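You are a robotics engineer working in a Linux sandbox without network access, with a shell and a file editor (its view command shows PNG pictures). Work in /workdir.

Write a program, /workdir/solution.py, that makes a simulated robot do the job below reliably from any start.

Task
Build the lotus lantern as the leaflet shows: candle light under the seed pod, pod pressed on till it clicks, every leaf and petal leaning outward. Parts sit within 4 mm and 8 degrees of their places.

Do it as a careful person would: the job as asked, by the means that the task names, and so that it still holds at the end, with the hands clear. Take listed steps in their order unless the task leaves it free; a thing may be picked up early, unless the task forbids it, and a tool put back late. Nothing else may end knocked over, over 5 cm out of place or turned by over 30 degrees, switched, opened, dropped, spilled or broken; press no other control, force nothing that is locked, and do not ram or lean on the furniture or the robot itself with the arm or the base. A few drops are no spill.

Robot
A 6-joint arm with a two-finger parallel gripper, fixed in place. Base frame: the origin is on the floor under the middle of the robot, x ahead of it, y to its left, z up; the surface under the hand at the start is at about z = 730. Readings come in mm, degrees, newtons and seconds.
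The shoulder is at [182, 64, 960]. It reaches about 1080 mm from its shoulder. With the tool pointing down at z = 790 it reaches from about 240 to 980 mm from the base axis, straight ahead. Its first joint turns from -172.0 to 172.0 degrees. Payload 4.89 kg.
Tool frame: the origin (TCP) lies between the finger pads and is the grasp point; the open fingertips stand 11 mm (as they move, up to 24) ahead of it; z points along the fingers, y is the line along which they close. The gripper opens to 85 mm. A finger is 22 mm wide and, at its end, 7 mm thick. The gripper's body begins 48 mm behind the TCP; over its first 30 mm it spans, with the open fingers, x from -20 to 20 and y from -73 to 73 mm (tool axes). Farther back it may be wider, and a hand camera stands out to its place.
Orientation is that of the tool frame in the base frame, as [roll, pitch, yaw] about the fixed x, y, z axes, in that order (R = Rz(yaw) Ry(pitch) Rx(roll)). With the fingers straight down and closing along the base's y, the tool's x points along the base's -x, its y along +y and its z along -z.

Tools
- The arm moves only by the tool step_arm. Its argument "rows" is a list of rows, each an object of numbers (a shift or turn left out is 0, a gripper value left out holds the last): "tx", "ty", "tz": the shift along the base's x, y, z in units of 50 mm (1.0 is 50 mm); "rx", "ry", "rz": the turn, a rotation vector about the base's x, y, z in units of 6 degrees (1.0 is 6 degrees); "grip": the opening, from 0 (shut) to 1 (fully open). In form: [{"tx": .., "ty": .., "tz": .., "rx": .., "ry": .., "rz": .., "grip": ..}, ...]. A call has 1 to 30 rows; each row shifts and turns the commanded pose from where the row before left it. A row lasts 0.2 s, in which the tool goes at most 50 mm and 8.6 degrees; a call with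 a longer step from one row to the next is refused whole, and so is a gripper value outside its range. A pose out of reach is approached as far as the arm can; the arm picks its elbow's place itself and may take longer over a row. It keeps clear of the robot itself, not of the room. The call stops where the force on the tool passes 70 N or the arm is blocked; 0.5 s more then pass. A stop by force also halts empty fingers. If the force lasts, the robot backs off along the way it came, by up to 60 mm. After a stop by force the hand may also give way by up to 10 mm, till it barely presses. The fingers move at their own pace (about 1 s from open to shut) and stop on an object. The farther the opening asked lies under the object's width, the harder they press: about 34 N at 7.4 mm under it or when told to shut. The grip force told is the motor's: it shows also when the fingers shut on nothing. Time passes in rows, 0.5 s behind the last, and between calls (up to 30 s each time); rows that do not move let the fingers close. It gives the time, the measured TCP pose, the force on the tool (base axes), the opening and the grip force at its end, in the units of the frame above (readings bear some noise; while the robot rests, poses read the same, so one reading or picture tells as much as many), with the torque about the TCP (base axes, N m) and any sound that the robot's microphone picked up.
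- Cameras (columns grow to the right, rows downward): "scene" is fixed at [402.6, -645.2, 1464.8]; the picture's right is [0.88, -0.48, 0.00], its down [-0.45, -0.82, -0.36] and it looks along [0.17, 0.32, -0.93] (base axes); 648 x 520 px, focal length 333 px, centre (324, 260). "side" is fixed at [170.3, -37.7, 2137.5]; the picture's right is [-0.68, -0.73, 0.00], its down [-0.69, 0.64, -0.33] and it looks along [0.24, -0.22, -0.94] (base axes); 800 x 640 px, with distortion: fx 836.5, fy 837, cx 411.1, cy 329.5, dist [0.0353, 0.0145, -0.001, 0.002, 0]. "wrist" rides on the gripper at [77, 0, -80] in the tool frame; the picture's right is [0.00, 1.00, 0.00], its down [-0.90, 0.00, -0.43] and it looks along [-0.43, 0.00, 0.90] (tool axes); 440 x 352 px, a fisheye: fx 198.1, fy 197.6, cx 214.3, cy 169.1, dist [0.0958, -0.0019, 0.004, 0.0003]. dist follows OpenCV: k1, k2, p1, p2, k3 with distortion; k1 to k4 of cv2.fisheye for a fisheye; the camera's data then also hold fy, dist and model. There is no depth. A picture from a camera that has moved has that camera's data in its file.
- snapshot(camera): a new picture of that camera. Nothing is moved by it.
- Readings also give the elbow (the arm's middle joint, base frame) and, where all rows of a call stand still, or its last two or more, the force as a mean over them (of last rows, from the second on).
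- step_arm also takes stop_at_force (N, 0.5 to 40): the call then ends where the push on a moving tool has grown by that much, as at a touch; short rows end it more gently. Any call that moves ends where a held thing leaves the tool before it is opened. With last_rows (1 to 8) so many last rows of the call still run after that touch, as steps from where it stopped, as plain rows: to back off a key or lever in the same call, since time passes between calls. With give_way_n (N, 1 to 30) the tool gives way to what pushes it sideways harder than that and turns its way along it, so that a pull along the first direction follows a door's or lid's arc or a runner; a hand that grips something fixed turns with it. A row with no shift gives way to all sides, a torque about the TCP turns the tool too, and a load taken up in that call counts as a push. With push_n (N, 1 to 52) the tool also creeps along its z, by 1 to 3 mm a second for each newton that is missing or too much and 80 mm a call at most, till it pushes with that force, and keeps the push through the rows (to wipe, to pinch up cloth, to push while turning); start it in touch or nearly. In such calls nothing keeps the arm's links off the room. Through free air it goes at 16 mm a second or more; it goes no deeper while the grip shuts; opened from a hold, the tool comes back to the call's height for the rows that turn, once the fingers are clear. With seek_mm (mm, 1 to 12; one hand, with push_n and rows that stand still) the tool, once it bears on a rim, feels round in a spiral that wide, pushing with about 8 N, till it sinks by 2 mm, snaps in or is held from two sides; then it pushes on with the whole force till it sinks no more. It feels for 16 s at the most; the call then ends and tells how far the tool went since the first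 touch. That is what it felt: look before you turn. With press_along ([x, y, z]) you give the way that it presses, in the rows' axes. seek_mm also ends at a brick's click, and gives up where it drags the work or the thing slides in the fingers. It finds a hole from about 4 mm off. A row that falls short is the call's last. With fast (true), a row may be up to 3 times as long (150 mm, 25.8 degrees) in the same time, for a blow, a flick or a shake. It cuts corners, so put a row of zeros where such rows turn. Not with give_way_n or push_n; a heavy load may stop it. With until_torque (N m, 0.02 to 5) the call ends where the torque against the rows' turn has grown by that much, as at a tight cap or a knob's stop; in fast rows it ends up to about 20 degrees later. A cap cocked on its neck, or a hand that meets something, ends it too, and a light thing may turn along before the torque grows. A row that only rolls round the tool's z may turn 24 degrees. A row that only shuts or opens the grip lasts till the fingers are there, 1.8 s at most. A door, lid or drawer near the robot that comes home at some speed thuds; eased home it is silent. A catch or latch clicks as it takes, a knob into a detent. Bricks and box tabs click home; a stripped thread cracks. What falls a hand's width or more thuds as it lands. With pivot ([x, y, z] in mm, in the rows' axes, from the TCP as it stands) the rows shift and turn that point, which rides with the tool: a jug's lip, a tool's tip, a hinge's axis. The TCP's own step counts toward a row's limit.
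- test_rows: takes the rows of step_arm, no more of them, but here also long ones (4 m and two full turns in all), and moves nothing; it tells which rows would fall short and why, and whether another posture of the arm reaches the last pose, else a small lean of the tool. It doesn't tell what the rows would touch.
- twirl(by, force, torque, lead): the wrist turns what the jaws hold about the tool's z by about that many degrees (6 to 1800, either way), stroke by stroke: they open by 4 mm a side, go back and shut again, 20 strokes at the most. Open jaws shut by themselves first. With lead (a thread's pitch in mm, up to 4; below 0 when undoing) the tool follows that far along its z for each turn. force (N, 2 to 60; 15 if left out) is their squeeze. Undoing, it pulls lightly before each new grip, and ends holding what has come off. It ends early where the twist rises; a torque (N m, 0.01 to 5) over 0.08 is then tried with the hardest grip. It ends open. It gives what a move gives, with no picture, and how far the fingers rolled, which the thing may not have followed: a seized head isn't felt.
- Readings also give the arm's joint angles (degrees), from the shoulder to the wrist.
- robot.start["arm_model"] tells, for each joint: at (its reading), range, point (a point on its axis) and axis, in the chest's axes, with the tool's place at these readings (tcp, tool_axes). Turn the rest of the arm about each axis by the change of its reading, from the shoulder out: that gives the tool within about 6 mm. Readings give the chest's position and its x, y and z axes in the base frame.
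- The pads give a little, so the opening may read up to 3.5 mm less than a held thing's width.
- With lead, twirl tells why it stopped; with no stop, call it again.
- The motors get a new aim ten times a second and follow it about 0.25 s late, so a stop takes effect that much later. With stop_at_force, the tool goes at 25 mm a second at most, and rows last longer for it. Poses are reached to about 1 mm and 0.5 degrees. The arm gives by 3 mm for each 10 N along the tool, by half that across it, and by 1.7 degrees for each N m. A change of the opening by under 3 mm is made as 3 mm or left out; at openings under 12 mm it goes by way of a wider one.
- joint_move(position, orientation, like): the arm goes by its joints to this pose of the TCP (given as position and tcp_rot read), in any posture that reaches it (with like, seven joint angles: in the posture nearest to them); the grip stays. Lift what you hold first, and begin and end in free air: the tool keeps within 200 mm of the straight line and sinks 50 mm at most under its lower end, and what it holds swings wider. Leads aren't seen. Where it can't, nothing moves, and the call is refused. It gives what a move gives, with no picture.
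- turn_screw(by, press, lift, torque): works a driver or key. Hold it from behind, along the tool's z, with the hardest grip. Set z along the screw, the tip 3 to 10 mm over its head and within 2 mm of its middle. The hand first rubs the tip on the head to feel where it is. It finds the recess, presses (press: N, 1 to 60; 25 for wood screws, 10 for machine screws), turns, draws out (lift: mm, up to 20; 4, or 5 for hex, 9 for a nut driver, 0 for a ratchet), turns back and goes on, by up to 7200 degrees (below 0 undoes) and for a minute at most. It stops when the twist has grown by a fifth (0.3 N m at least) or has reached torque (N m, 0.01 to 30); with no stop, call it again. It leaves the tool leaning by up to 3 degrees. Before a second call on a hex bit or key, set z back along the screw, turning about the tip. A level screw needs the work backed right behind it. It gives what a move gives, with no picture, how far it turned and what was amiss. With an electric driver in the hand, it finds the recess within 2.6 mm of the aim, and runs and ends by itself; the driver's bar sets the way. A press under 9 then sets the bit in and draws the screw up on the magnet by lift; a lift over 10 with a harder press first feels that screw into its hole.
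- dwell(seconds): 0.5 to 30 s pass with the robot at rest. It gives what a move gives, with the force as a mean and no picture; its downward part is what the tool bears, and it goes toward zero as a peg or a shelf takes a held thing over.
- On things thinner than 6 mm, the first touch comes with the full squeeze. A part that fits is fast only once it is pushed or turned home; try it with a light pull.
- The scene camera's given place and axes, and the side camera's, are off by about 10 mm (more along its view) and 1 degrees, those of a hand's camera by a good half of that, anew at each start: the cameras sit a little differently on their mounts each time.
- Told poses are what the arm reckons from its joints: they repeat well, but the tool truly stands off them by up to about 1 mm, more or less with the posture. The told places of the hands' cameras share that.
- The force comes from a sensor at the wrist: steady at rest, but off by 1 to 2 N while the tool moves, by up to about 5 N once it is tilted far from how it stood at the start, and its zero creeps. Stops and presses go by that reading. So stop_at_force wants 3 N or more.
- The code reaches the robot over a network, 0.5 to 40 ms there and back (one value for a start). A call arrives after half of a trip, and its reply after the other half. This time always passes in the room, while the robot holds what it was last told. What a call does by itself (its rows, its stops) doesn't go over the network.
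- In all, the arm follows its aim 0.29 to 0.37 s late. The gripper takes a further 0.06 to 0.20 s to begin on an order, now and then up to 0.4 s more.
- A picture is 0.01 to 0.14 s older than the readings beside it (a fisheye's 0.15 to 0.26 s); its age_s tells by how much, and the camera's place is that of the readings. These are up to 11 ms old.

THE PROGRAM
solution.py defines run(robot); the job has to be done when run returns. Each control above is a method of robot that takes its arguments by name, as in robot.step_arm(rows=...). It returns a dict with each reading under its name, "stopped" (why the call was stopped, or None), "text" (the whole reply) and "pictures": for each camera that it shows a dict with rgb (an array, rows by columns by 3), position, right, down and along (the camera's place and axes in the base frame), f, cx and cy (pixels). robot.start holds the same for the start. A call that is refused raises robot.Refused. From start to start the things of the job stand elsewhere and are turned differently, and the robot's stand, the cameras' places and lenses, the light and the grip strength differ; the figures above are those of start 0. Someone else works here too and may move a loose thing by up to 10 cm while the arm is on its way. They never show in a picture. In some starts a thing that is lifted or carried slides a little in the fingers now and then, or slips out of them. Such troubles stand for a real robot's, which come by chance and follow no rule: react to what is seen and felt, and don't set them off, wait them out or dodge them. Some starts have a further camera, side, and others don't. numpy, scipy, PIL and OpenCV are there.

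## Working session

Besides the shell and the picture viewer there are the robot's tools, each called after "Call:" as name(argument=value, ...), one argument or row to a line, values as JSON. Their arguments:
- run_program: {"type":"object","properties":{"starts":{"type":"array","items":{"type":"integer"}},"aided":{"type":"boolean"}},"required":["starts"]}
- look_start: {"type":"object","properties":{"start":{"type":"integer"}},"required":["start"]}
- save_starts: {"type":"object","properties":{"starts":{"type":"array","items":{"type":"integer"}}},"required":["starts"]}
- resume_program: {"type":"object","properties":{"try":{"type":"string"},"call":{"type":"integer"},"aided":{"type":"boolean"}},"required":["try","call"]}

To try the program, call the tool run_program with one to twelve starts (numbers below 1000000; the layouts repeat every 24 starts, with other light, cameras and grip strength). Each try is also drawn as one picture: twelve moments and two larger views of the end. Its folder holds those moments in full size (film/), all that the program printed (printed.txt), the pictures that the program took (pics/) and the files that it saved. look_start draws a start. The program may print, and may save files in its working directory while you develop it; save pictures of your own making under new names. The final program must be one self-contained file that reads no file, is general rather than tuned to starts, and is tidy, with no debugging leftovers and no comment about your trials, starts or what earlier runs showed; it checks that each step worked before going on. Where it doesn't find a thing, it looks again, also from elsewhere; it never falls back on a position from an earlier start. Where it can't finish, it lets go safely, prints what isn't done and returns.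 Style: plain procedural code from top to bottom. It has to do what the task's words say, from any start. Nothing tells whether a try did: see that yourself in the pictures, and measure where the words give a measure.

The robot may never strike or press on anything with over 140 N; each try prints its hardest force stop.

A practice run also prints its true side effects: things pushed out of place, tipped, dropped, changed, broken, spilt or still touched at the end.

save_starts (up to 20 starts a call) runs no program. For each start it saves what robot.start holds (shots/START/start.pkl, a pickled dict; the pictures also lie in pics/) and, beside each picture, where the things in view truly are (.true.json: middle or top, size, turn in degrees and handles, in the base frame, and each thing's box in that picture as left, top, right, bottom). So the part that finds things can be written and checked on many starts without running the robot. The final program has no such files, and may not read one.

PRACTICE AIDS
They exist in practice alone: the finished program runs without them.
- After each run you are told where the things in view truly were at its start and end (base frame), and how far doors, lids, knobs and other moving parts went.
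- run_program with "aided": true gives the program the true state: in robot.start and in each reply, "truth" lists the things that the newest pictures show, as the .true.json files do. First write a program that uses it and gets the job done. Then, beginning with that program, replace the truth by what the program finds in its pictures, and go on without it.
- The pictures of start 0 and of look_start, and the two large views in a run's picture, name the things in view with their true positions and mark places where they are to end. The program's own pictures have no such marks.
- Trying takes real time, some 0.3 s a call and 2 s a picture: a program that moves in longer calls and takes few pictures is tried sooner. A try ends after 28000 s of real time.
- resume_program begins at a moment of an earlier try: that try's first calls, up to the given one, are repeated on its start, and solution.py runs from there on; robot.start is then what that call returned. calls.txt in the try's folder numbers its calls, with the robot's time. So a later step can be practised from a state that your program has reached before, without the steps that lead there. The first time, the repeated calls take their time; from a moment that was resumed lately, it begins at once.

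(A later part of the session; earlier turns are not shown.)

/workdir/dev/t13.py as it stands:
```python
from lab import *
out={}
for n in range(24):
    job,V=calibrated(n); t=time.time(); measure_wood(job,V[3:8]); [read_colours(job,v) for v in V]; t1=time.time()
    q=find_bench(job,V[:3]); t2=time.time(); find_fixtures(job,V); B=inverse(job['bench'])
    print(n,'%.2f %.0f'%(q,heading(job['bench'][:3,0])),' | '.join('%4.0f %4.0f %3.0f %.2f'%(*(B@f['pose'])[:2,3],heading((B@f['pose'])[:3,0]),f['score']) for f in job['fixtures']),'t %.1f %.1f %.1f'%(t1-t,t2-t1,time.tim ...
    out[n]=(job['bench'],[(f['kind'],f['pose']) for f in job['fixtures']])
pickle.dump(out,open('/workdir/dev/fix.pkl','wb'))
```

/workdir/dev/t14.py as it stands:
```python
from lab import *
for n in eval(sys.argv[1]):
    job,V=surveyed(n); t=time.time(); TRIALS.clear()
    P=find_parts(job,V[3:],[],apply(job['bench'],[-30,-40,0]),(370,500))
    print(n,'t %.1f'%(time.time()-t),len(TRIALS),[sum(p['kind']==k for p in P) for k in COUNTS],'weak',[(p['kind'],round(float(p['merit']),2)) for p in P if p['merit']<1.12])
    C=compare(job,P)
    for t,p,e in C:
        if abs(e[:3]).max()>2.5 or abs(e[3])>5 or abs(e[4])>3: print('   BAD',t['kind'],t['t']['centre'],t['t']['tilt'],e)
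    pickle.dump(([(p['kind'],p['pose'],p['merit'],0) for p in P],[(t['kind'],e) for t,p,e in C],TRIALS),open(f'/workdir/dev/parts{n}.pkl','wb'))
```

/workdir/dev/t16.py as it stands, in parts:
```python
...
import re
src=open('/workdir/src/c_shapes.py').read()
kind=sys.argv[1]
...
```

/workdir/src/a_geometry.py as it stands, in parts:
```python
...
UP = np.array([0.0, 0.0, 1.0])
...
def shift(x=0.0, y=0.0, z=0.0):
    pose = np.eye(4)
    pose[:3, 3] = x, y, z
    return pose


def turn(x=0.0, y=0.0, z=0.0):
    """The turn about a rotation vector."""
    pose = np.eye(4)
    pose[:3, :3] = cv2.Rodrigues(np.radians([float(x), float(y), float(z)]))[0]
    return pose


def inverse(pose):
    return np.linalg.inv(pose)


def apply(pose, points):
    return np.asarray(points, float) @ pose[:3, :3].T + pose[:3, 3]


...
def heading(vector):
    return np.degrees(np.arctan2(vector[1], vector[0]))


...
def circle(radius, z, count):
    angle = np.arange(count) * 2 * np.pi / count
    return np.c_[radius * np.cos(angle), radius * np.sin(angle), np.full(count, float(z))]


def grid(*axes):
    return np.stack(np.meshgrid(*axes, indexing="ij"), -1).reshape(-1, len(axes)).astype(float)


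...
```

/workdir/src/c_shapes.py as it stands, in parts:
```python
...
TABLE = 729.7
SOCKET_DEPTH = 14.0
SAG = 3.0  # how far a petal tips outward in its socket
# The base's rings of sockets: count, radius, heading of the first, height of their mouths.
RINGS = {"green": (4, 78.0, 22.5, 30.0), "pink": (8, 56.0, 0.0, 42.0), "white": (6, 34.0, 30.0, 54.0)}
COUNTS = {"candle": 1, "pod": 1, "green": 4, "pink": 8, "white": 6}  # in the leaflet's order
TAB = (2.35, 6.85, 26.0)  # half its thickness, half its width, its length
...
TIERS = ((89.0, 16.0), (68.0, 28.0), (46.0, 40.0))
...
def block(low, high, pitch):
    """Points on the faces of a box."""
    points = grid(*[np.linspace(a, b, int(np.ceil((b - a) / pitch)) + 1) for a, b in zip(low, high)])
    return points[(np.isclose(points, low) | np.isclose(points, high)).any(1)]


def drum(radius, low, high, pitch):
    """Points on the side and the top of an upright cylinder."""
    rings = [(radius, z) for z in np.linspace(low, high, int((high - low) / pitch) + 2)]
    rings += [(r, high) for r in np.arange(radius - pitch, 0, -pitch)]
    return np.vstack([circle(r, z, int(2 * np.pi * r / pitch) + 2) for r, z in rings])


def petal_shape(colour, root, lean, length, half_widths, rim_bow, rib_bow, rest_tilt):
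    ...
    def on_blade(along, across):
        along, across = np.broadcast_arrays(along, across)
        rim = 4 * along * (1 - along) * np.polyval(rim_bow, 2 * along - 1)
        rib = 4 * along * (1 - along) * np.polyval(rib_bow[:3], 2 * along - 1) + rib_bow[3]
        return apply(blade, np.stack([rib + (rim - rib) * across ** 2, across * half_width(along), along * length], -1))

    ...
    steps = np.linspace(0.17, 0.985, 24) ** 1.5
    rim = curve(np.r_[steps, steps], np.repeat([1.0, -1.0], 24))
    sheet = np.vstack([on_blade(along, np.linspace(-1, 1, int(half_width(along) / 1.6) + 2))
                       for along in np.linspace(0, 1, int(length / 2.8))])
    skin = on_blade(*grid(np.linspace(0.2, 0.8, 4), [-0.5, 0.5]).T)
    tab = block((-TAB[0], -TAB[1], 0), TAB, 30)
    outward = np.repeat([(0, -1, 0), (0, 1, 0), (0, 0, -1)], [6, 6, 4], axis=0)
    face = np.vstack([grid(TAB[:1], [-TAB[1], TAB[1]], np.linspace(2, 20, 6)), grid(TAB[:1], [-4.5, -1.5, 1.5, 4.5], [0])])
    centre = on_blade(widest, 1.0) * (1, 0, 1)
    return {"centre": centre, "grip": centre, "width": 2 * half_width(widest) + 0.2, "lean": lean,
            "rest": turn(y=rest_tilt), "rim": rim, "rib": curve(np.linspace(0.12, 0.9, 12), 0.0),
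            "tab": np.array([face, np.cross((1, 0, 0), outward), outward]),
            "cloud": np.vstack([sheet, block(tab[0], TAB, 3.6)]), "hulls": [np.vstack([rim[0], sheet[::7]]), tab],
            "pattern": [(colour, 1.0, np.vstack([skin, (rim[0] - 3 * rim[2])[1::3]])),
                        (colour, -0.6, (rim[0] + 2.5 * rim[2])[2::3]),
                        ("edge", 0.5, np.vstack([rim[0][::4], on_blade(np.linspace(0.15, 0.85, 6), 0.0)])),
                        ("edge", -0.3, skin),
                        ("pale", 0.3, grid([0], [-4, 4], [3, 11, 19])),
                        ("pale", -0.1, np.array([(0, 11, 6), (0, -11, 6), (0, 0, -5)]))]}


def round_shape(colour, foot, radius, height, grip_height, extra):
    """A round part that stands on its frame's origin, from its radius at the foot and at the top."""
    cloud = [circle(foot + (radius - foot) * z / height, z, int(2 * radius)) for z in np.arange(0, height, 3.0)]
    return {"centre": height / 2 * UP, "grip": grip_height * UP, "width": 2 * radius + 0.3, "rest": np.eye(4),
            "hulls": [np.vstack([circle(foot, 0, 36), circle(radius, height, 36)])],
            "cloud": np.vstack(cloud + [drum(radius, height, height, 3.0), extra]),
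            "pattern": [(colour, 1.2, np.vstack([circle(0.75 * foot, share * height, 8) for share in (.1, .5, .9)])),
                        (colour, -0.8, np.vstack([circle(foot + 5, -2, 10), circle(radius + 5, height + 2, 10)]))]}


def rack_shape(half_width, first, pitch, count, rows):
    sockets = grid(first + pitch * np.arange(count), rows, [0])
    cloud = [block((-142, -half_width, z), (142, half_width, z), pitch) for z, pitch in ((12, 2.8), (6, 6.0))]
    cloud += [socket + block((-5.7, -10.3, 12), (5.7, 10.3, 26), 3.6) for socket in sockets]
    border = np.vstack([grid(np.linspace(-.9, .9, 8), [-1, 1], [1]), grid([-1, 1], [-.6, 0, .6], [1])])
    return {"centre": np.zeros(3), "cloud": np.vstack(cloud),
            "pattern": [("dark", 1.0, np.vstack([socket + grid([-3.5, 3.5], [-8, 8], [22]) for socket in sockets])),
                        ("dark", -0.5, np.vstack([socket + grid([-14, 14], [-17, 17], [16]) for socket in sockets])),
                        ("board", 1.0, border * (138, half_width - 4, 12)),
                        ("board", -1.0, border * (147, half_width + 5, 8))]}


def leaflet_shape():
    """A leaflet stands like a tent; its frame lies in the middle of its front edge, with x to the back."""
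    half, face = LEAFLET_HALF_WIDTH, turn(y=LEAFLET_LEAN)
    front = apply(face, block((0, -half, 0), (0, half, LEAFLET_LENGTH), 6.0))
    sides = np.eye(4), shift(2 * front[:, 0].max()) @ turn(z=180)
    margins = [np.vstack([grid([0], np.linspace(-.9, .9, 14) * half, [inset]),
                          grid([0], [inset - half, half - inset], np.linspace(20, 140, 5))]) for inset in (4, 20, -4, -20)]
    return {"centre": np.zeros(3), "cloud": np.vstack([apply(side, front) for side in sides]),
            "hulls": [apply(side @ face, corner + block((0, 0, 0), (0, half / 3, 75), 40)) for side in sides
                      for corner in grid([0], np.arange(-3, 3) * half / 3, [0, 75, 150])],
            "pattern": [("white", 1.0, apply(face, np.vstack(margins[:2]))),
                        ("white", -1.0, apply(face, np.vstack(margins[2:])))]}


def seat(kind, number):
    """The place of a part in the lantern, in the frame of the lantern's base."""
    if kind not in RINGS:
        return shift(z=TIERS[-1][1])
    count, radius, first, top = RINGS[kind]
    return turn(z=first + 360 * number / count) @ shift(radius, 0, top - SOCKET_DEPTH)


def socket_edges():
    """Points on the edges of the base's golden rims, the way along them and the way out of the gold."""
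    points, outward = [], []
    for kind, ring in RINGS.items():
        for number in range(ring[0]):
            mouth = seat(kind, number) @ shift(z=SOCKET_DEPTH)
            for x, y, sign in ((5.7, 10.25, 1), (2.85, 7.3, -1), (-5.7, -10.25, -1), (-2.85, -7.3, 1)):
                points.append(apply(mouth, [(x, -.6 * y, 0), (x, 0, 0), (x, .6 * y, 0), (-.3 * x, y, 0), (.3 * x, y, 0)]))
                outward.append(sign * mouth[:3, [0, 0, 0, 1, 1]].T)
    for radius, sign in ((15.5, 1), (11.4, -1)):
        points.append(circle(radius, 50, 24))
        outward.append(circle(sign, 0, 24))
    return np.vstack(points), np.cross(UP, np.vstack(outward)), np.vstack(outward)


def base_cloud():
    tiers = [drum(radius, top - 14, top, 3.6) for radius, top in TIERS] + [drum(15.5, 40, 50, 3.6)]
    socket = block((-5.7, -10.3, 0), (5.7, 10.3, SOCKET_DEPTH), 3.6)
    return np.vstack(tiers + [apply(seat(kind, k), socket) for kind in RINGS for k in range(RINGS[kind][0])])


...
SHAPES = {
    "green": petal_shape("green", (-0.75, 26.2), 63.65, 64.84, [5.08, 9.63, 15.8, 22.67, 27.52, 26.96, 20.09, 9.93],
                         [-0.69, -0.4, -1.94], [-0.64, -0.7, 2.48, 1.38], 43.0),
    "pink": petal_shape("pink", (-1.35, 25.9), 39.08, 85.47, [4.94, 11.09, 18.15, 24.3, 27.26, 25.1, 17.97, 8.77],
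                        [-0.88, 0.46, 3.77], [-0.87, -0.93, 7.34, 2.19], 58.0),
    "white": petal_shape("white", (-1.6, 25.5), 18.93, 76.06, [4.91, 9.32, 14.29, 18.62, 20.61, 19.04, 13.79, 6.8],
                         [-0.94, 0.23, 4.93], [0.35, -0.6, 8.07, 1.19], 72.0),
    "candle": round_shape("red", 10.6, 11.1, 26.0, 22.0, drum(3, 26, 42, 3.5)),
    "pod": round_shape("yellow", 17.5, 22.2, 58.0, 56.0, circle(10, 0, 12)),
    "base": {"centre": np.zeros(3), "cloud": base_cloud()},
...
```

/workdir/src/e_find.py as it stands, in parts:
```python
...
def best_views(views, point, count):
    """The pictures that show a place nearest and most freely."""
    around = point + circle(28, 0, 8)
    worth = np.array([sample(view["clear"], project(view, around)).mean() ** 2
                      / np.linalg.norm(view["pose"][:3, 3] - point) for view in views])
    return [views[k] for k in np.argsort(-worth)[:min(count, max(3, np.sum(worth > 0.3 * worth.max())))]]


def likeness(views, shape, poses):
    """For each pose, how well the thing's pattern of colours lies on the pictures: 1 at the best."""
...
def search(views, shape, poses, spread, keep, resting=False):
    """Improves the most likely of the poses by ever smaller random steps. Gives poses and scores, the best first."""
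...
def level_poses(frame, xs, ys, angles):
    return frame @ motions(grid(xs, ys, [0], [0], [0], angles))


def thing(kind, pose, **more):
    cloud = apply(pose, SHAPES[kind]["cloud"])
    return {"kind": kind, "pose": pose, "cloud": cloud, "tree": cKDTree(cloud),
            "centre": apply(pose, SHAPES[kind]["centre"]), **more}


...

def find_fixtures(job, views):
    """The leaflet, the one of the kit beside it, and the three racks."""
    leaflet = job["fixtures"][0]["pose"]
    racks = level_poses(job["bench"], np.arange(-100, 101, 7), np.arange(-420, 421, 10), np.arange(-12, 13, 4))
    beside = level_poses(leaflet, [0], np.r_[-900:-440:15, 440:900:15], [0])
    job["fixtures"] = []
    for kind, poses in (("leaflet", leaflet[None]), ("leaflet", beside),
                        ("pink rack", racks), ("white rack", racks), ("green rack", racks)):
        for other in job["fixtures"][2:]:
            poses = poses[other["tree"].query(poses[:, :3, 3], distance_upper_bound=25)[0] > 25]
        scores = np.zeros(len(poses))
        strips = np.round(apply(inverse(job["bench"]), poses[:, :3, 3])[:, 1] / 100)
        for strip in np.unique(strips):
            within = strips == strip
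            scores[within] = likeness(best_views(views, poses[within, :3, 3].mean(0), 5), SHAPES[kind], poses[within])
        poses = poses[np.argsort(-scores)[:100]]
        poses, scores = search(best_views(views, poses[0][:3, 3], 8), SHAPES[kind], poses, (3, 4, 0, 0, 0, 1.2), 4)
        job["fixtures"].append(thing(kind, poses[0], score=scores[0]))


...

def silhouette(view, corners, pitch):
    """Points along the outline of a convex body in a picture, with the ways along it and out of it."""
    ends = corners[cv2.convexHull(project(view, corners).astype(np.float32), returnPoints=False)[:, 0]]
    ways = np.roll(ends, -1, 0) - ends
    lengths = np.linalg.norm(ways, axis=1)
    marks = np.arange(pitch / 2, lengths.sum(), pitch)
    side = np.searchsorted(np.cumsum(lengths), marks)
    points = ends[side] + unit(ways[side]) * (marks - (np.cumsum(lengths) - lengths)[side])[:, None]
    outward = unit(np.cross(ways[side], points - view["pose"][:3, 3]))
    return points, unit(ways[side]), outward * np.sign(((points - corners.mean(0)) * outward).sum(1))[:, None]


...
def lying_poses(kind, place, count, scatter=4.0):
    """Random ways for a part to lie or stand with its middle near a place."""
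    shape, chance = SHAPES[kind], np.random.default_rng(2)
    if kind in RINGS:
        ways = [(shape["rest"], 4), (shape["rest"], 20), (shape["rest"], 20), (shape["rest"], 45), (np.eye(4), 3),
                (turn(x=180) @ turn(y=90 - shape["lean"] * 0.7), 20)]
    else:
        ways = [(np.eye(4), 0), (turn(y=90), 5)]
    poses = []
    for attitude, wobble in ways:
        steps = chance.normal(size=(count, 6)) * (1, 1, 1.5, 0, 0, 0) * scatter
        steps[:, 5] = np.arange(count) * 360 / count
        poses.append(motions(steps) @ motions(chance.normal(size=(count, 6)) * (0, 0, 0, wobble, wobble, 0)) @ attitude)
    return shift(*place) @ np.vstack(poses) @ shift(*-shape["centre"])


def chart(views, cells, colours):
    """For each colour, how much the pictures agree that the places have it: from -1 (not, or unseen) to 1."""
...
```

```bash
cd /workdir && python3 - <<'E'
p='src/c_shapes.py'; s=open(p).read()
a=s.index('def round_shape'); b=s.index('def rack_shape')
s=s[:a]+'''def round_shape(colour, body, top, grip_height):
    """A round part that stands on its frame's origin: a body and a top, each by its radius and the height of its end."""
    (radius, height), widest = body, max(body[0], top[0])
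    return {"centre": height / 2 * UP, "grip": grip_height * UP, "width": 2 * widest, "rest": np.eye(4),
            "hulls": [np.vstack([circle(r, z, 36) for z in ends]) for r, *ends in ((*body, 0), (*top, height))],
            "cloud": np.vstack([drum(radius, 0, height, 3.0), drum(top[0], height, top[1], 2.7)]),
            "pattern": [(colour, 1.2, np.vstack([circle(0.72 * radius, share * height, 8) for share in (.1, .55, 1)])),
                        (colour, -0.8, np.vstack([circle(radius + 5, -2, 10), circle(widest + 5, grip_height + 6, 10)]))]}


'''+s[b:]
s=s.replace('''def leaflet_shape():''','''def stand_shape():
    """The other kit's stand: two rails with three loose wire hoops on them."""
    def hoops(extra, pitch):
        return np.vstack([circle(r + extra, 32, int(6.3 * r / pitch)) + (x, 0, 0) for x, r in ((-79, 69), (-79, 40), (79, 56))])

    return {"centre": np.zeros(3),
            "cloud": np.vstack([block((-152, -31, 0), (152, 31, 34), 4.0), hoops(4, 2.5) + 2 * UP, hoops(4, 2.5) - 3 * UP]),
            "pattern": [("pale", 1.0, hoops(0, 16)), ("pale", -1.0, np.vstack([hoops(-8, 32), hoops(8, 32)]))]}


def leaflet_shape():''')
s=s.replace('''round_shape("red", 10.6, 11.1, 26.0, 22.0, drum(3, 26, 42, 3.5))''','''round_shape("red", (11.1, 26.0), (2.8, 41.0), 22.0)''')
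s=s.replace('''round_shape("yellow", 17.5, 22.2, 58.0, 56.0, circle(10, 0, 12))''','''round_shape("yellow", (18.5, 49.0), (22.3, 56.0), 53.0)''')
s=s.replace('''    "pink rack"''','''    "stand": stand_shape(),
    "pink rack"''')
s=s.replace('''        return shift(z=TIERS[-1][1])''','''        return shift(z=RING_TOP - DEPTHS[kind])''')
s=s.replace('''SOCKET_DEPTH = 14.0
''','''SOCKET_DEPTH = 14.0
RING_TOP = 50.0  # the height of the ring in the base's middle; the candle goes into it and the pod over it
DEPTHS = {"candle": 10.0, "pod": 12.0, "green": SOCKET_DEPTH, "pink": SOCKET_DEPTH, "white": SOCKET_DEPTH}
''').replace("circle(radius, 50, 24)","circle(radius, RING_TOP, 24)").replace("drum(15.5, 40, 50, 3.6)","drum(15.5, 40, RING_TOP, 3.6)")
s=s.replace('''    centre = on_blade(widest, 1.0) * (1, 0, 1)
''','''    centre, tip = on_blade(widest, 1.0) * (1, 0, 1), on_blade(1.0, 1.0)
''').replace('''"lean": lean,
            "rest": turn(y=rest_tilt), "rim"''','''"rest": turn(y=rest_tilt),
            "overturned": turn(y=-90 - heading((tip[2], tip[0] + TAB[0]))),
            "rim"''')
open(p,'w').write(s)

p='src/e_find.py'; s=open(p).read()
s=s.replace('''(turn(x=180) @ turn(y=90 - shape["lean"] * 0.7), 20)]''','''(shape["overturned"], 4), (shape["overturned"], 20)]''')
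a=s.index('def find_fixtures'); b=s.index('def silhouette')
s=s[:a]+'''def find_fixture(views, kind, poses):
    """A fixed thing, at or near the best of many poses."""
    scores = np.zeros(len(poses))
    _, patches = np.unique(np.round((poses[:, :2, 3] - poses[0, :2, 3]) / 120), axis=0, return_inverse=True)
    for patch in range(patches.max() + 1):
        within = patches.ravel() == patch
        scores[within] = likeness(best_views(views, poses[within, :3, 3].mean(0), 5), SHAPES[kind], poses[within])
    poses = poses[np.argsort(-scores)[:100]]
    poses, scores = search(best_views(views, poses[0][:3, 3], 8), SHAPES[kind], poses, (3, 4, 0, 0, 0, 1.2), 4)
    return thing(kind, poses[0], score=scores[0])


def find_fixtures(job, views):
    """The leaflet, the leaflet and the stand of the kit beside it, and the three racks."""
    leaflet, bench = job["fixtures"][0]["pose"], job["bench"]
    theirs = find_fixture(views, "leaflet", level_poses(leaflet, [0], np.r_[-900:-440:15, 440:900:15], [0]))
    side = np.sign(apply(inverse(bench), theirs["centre"])[1])
    stand = find_fixture(views, "stand", level_poses(bench, np.arange(-60, 61, 3), side * np.arange(380, 580, 3), [0]))
    job["fixtures"] = [find_fixture(views, "leaflet", leaflet[None]), theirs, stand]
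    poses = level_poses(bench, np.arange(-100, 101, 7), np.arange(-420, 421, 10), np.arange(-12, 13, 4))
    for kind in ("pink rack", "white rack", "green rack"):
        poses = poses[job["fixtures"][-1]["tree"].query(poses[:, :3, 3], distance_upper_bound=25)[0] > 25]
        job["fixtures"].append(find_fixture(views, kind, poses))


def find_table(job, views):
    """The bare places on the bench this side of the other kit, and the stretch of the bench that they span."""
    cells, theirs = grid(np.arange(-560, 480, 8), np.arange(-680, 681, 8), [0]), job["fixtures"][2]["centre"]
    cells = apply(job["bench"], cells[cells[:, 1] / apply(inverse(job["bench"]), theirs)[1] < 1.05]).astype(np.float32)
    job["bare"] = cKDTree(cells[chart(views, cells, ["wood"])[0] > 0.2])
    job["table"] = Delaunay(cv2.convexHull(job["bare"].data[:, :2].astype(np.float32))[:, 0])


'''+s[b:]
open(p,'w').write(s)
E
sed -i "s/ TRIALS.clear()//; s/len(TRIALS),//; s/,TRIALS)/,0)/" dev/t14.py; python3 dev/t13.py | cut -c1-170; grep CHECK runs/009_start1/out.txt | tail -1
```

```text
0 0.84 -0  198    2   0 0.60 |  198  645  -0 0.52 |    1  465   0 0.48 |   -5  225  -0 0.24 |   -5 -186   0 0.40 |   -1 -273  -0 0.33 t 0.2 0.2 1.1
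1 0.78 90  190   35   0 0.54 |  196  646  -0 0.52 |   -0  465   0 0.44 |   -5  225   1 0.22 |   -5 -186   0 0.33 |   -3 -276   0 0.37 t 0.2 0.2 1.0
2 0.78 -0  182  -26  -0 0.59 |  195  578  -0 0.43 |   -1  465   0 0.48 |  -18  194   2 0.28 |   -5 -185  -0 0.29 |   -3 -276   0 0.36 t 0.2 0.2 1.1
3 0.76 0  180    8  -0 0.57 |  200  631   1 0.45 |    3  465  -0 0.46 |    4  210  -2 0.26 |   -6 -185  -0 0.39 |   -5 -276  -0 0.26 t 0.1 0.1 1.1
4 0.80 1  192    8   0 0.60 |  207  638   1 0.43 |    9  465  -1 0.56 |   -0  224  -1 0.19 |   -9 -168   8 0.36 |  -12 -271  -1 0.30 t 0.1 0.2 1.1
5 0.73 0  198    1   0 0.54 |  199  626  -1 0.43 |    2  465  -0 0.54 |  -27  207  -4 0.37 |   -6 -185  -0 0.40 |   31 -281  -0 0.25 t 0.2 0.1 1.0
6 0.79 0  198    2   0 0.60 |  200  645  -1 0.50 |    3  464  -0 0.43 |   -4  224  -0 0.25 |   14 -163   1 0.28 |  -29 -267   2 0.24 t 0.2 0.2 1.1
7 0.76 2  194  -11   0 0.58 |  211  625   1 0.38 |   14  465  -2 0.49 |   11  220  -7 0.27 |  -11 -172   6 0.23 |  -12 -275  -1 0.30 t 0.2 0.2 1.1
8 0.86 -0  198   -0   0 0.61 |  197  645  -0 0.52 |    1  465   0 0.40 |   -5  225  -0 0.25 |   -5 -185  -0 0.38 |    3 -279  -1 0.39 t 0.2 0.2 1.1
9 0.73 0  197   -1   0 0.52 |  198  633  -0 0.46 |    2  465  -0 0.54 |   -5  224  -0 0.27 |   -6 -185  -0 0.42 |   -4 -276   0 0.36 t 0.2 0.2 1.2
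10 0.67 0  198   -0   0 0.50 |  199  632  -0 0.42 |    2  465  -0 0.49 |   -4  224  -0 0.24 |   -6 -185  -0 0.35 |  -50 -264   2 0.29 t 0.2 0.2 1.1
11 0.71 91  199    1  -0 0.53 |  203  650  -1 0.46 |    5  464  -0 0.50 |   -2  224  -0 0.36 |  -20 -189  -3 0.31 |   -5 -275  -0 0.27 t 0.1 0.1 1.0
12 0.69 2  196    0   0 0.51 |  208  638   0 0.42 |   13  465  -1 0.47 |    1  225  -2 0.25 |   -8 -165   3 0.23 |   -7 -260  -1 0.31 t 0.1 0.2 1.0
13 0.73 -1  195    6   0 0.55 |  187  636   1 0.45 |   -8  465   1 0.52 |   -8  224   1 0.30 |   -2 -186   1 0.38 |    1 -276   2 0.36 t 0.1 0.2 1.0
14 0.73 -0  197    0  -0 0.55 |  197  635  -0 0.40 |    0  465   0 0.50 |   -5  212   2 0.21 |   -5 -186   0 0.34 |   -6 -267   0 0.29 t 0.1 0.1 1.0
15 0.80 -0  198    2   0 0.63 |  197  644  -0 0.49 |    1  465   0 0.48 |    1  194   4 0.23 |   -6 -185  -0 0.38 |   -2 -275  -0 0.20 t 0.1 0.1 0.8
16 0.70 0  193   -7  -0 0.54 |  199  629  -0 0.42 |    2  465  -0 0.52 |   -5  225  -0 0.09 |   -6 -185  -0 0.32 |   -5 -276   0 0.24 t 0.1 0.1 0.8
17 0.79 0  198    1   0 0.62 |  200  625  -1 0.49 |    3  465  -0 0.45 |   -4  225  -0 0.23 |  -36 -181  -4 0.32 |   -5 -276  -1 0.16 t 0.1 0.1 0.7
18 0.82 0  197   -1  -0 0.61 |  198  647  -0 0.48 |    1  465  -0 0.53 |   -4  224   0 0.26 |    1 -189  -1 0.39 |   -4 -276   0 0.34 t 0.1 0.1 0.7
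19 0.83 -0  197   -0  -0 0.62 |  199  647  -0 0.51 |    1  465  -0 0.52 |   -1  218   1 0.37 |   -6 -185  -0 0.41 |   19 -272   2 0.27 t 0.1 0.1 0.8
20 0.80 0  199   -1   0 0.56 |  201  625  -1 0.44 |    3  465  -0 0.43 |   -3  224  -0 0.34 |    4 -190  -1 0.31 |   -5 -275  -0 0.38 t 0.1 0.1 0.8
21 0.74 -0  197   -1   0 0.55 |  195  647   0 0.48 |   -0  465   0 0.48 |   -6  225  -0 0.20 |   -5 -186  -0 0.27 |   -4 -275   0 0.29 t 0.1 0.1 0.9
22 0.83 91  198   17  -0 0.62 |  207  640  -1 0.50 |    6  465  -1 0.42 |   -2  225  -1 0.35 |   -8 -186  -0 0.35 |   -7 -276  -0 0.31 t 0.1 0.1 0.9
23 0.82 -0  180   21   0 0.63 |  193  645   1 0.47 |   -1  465   0 0.52 |    3  219   1 0.31 |    0 -173  -6 0.33 |   -2 -276   0 0.30 t 0.1 0.1 0.8
1345 1920  CHECK True po0 q0.61 d2.8 a0 | gr2 q0.79 d1.8 a3 | gr1 q0.49 d0.8 a4 | gr3 q0.86 d3.5 a1 | gr0 q0.79 d1.2 a4 | pi3 q0.83 d1.1 a4 | pi7 q0.90 d0.9 a3 | pi1 q0.90 d0.1 a4 | pi5 q0.84 d0.6 a3 | pi4 q0.80 d0.9 a4 | pi0 q0.92 d0.4 a3 | pi2 q0.87 d0.4 a4 | pi6 q0.88 d0.7 a3 | wh2 q0.61 d0.8 a3 | wh3 q0.65 d1.1 a3 | wh5 q0.66 d0.9 a3 | wh4 q0.65 d1.4 a2 | wh0 q0.66 d1.0 a3 | wh1 q0.67 d0.6 a3
```

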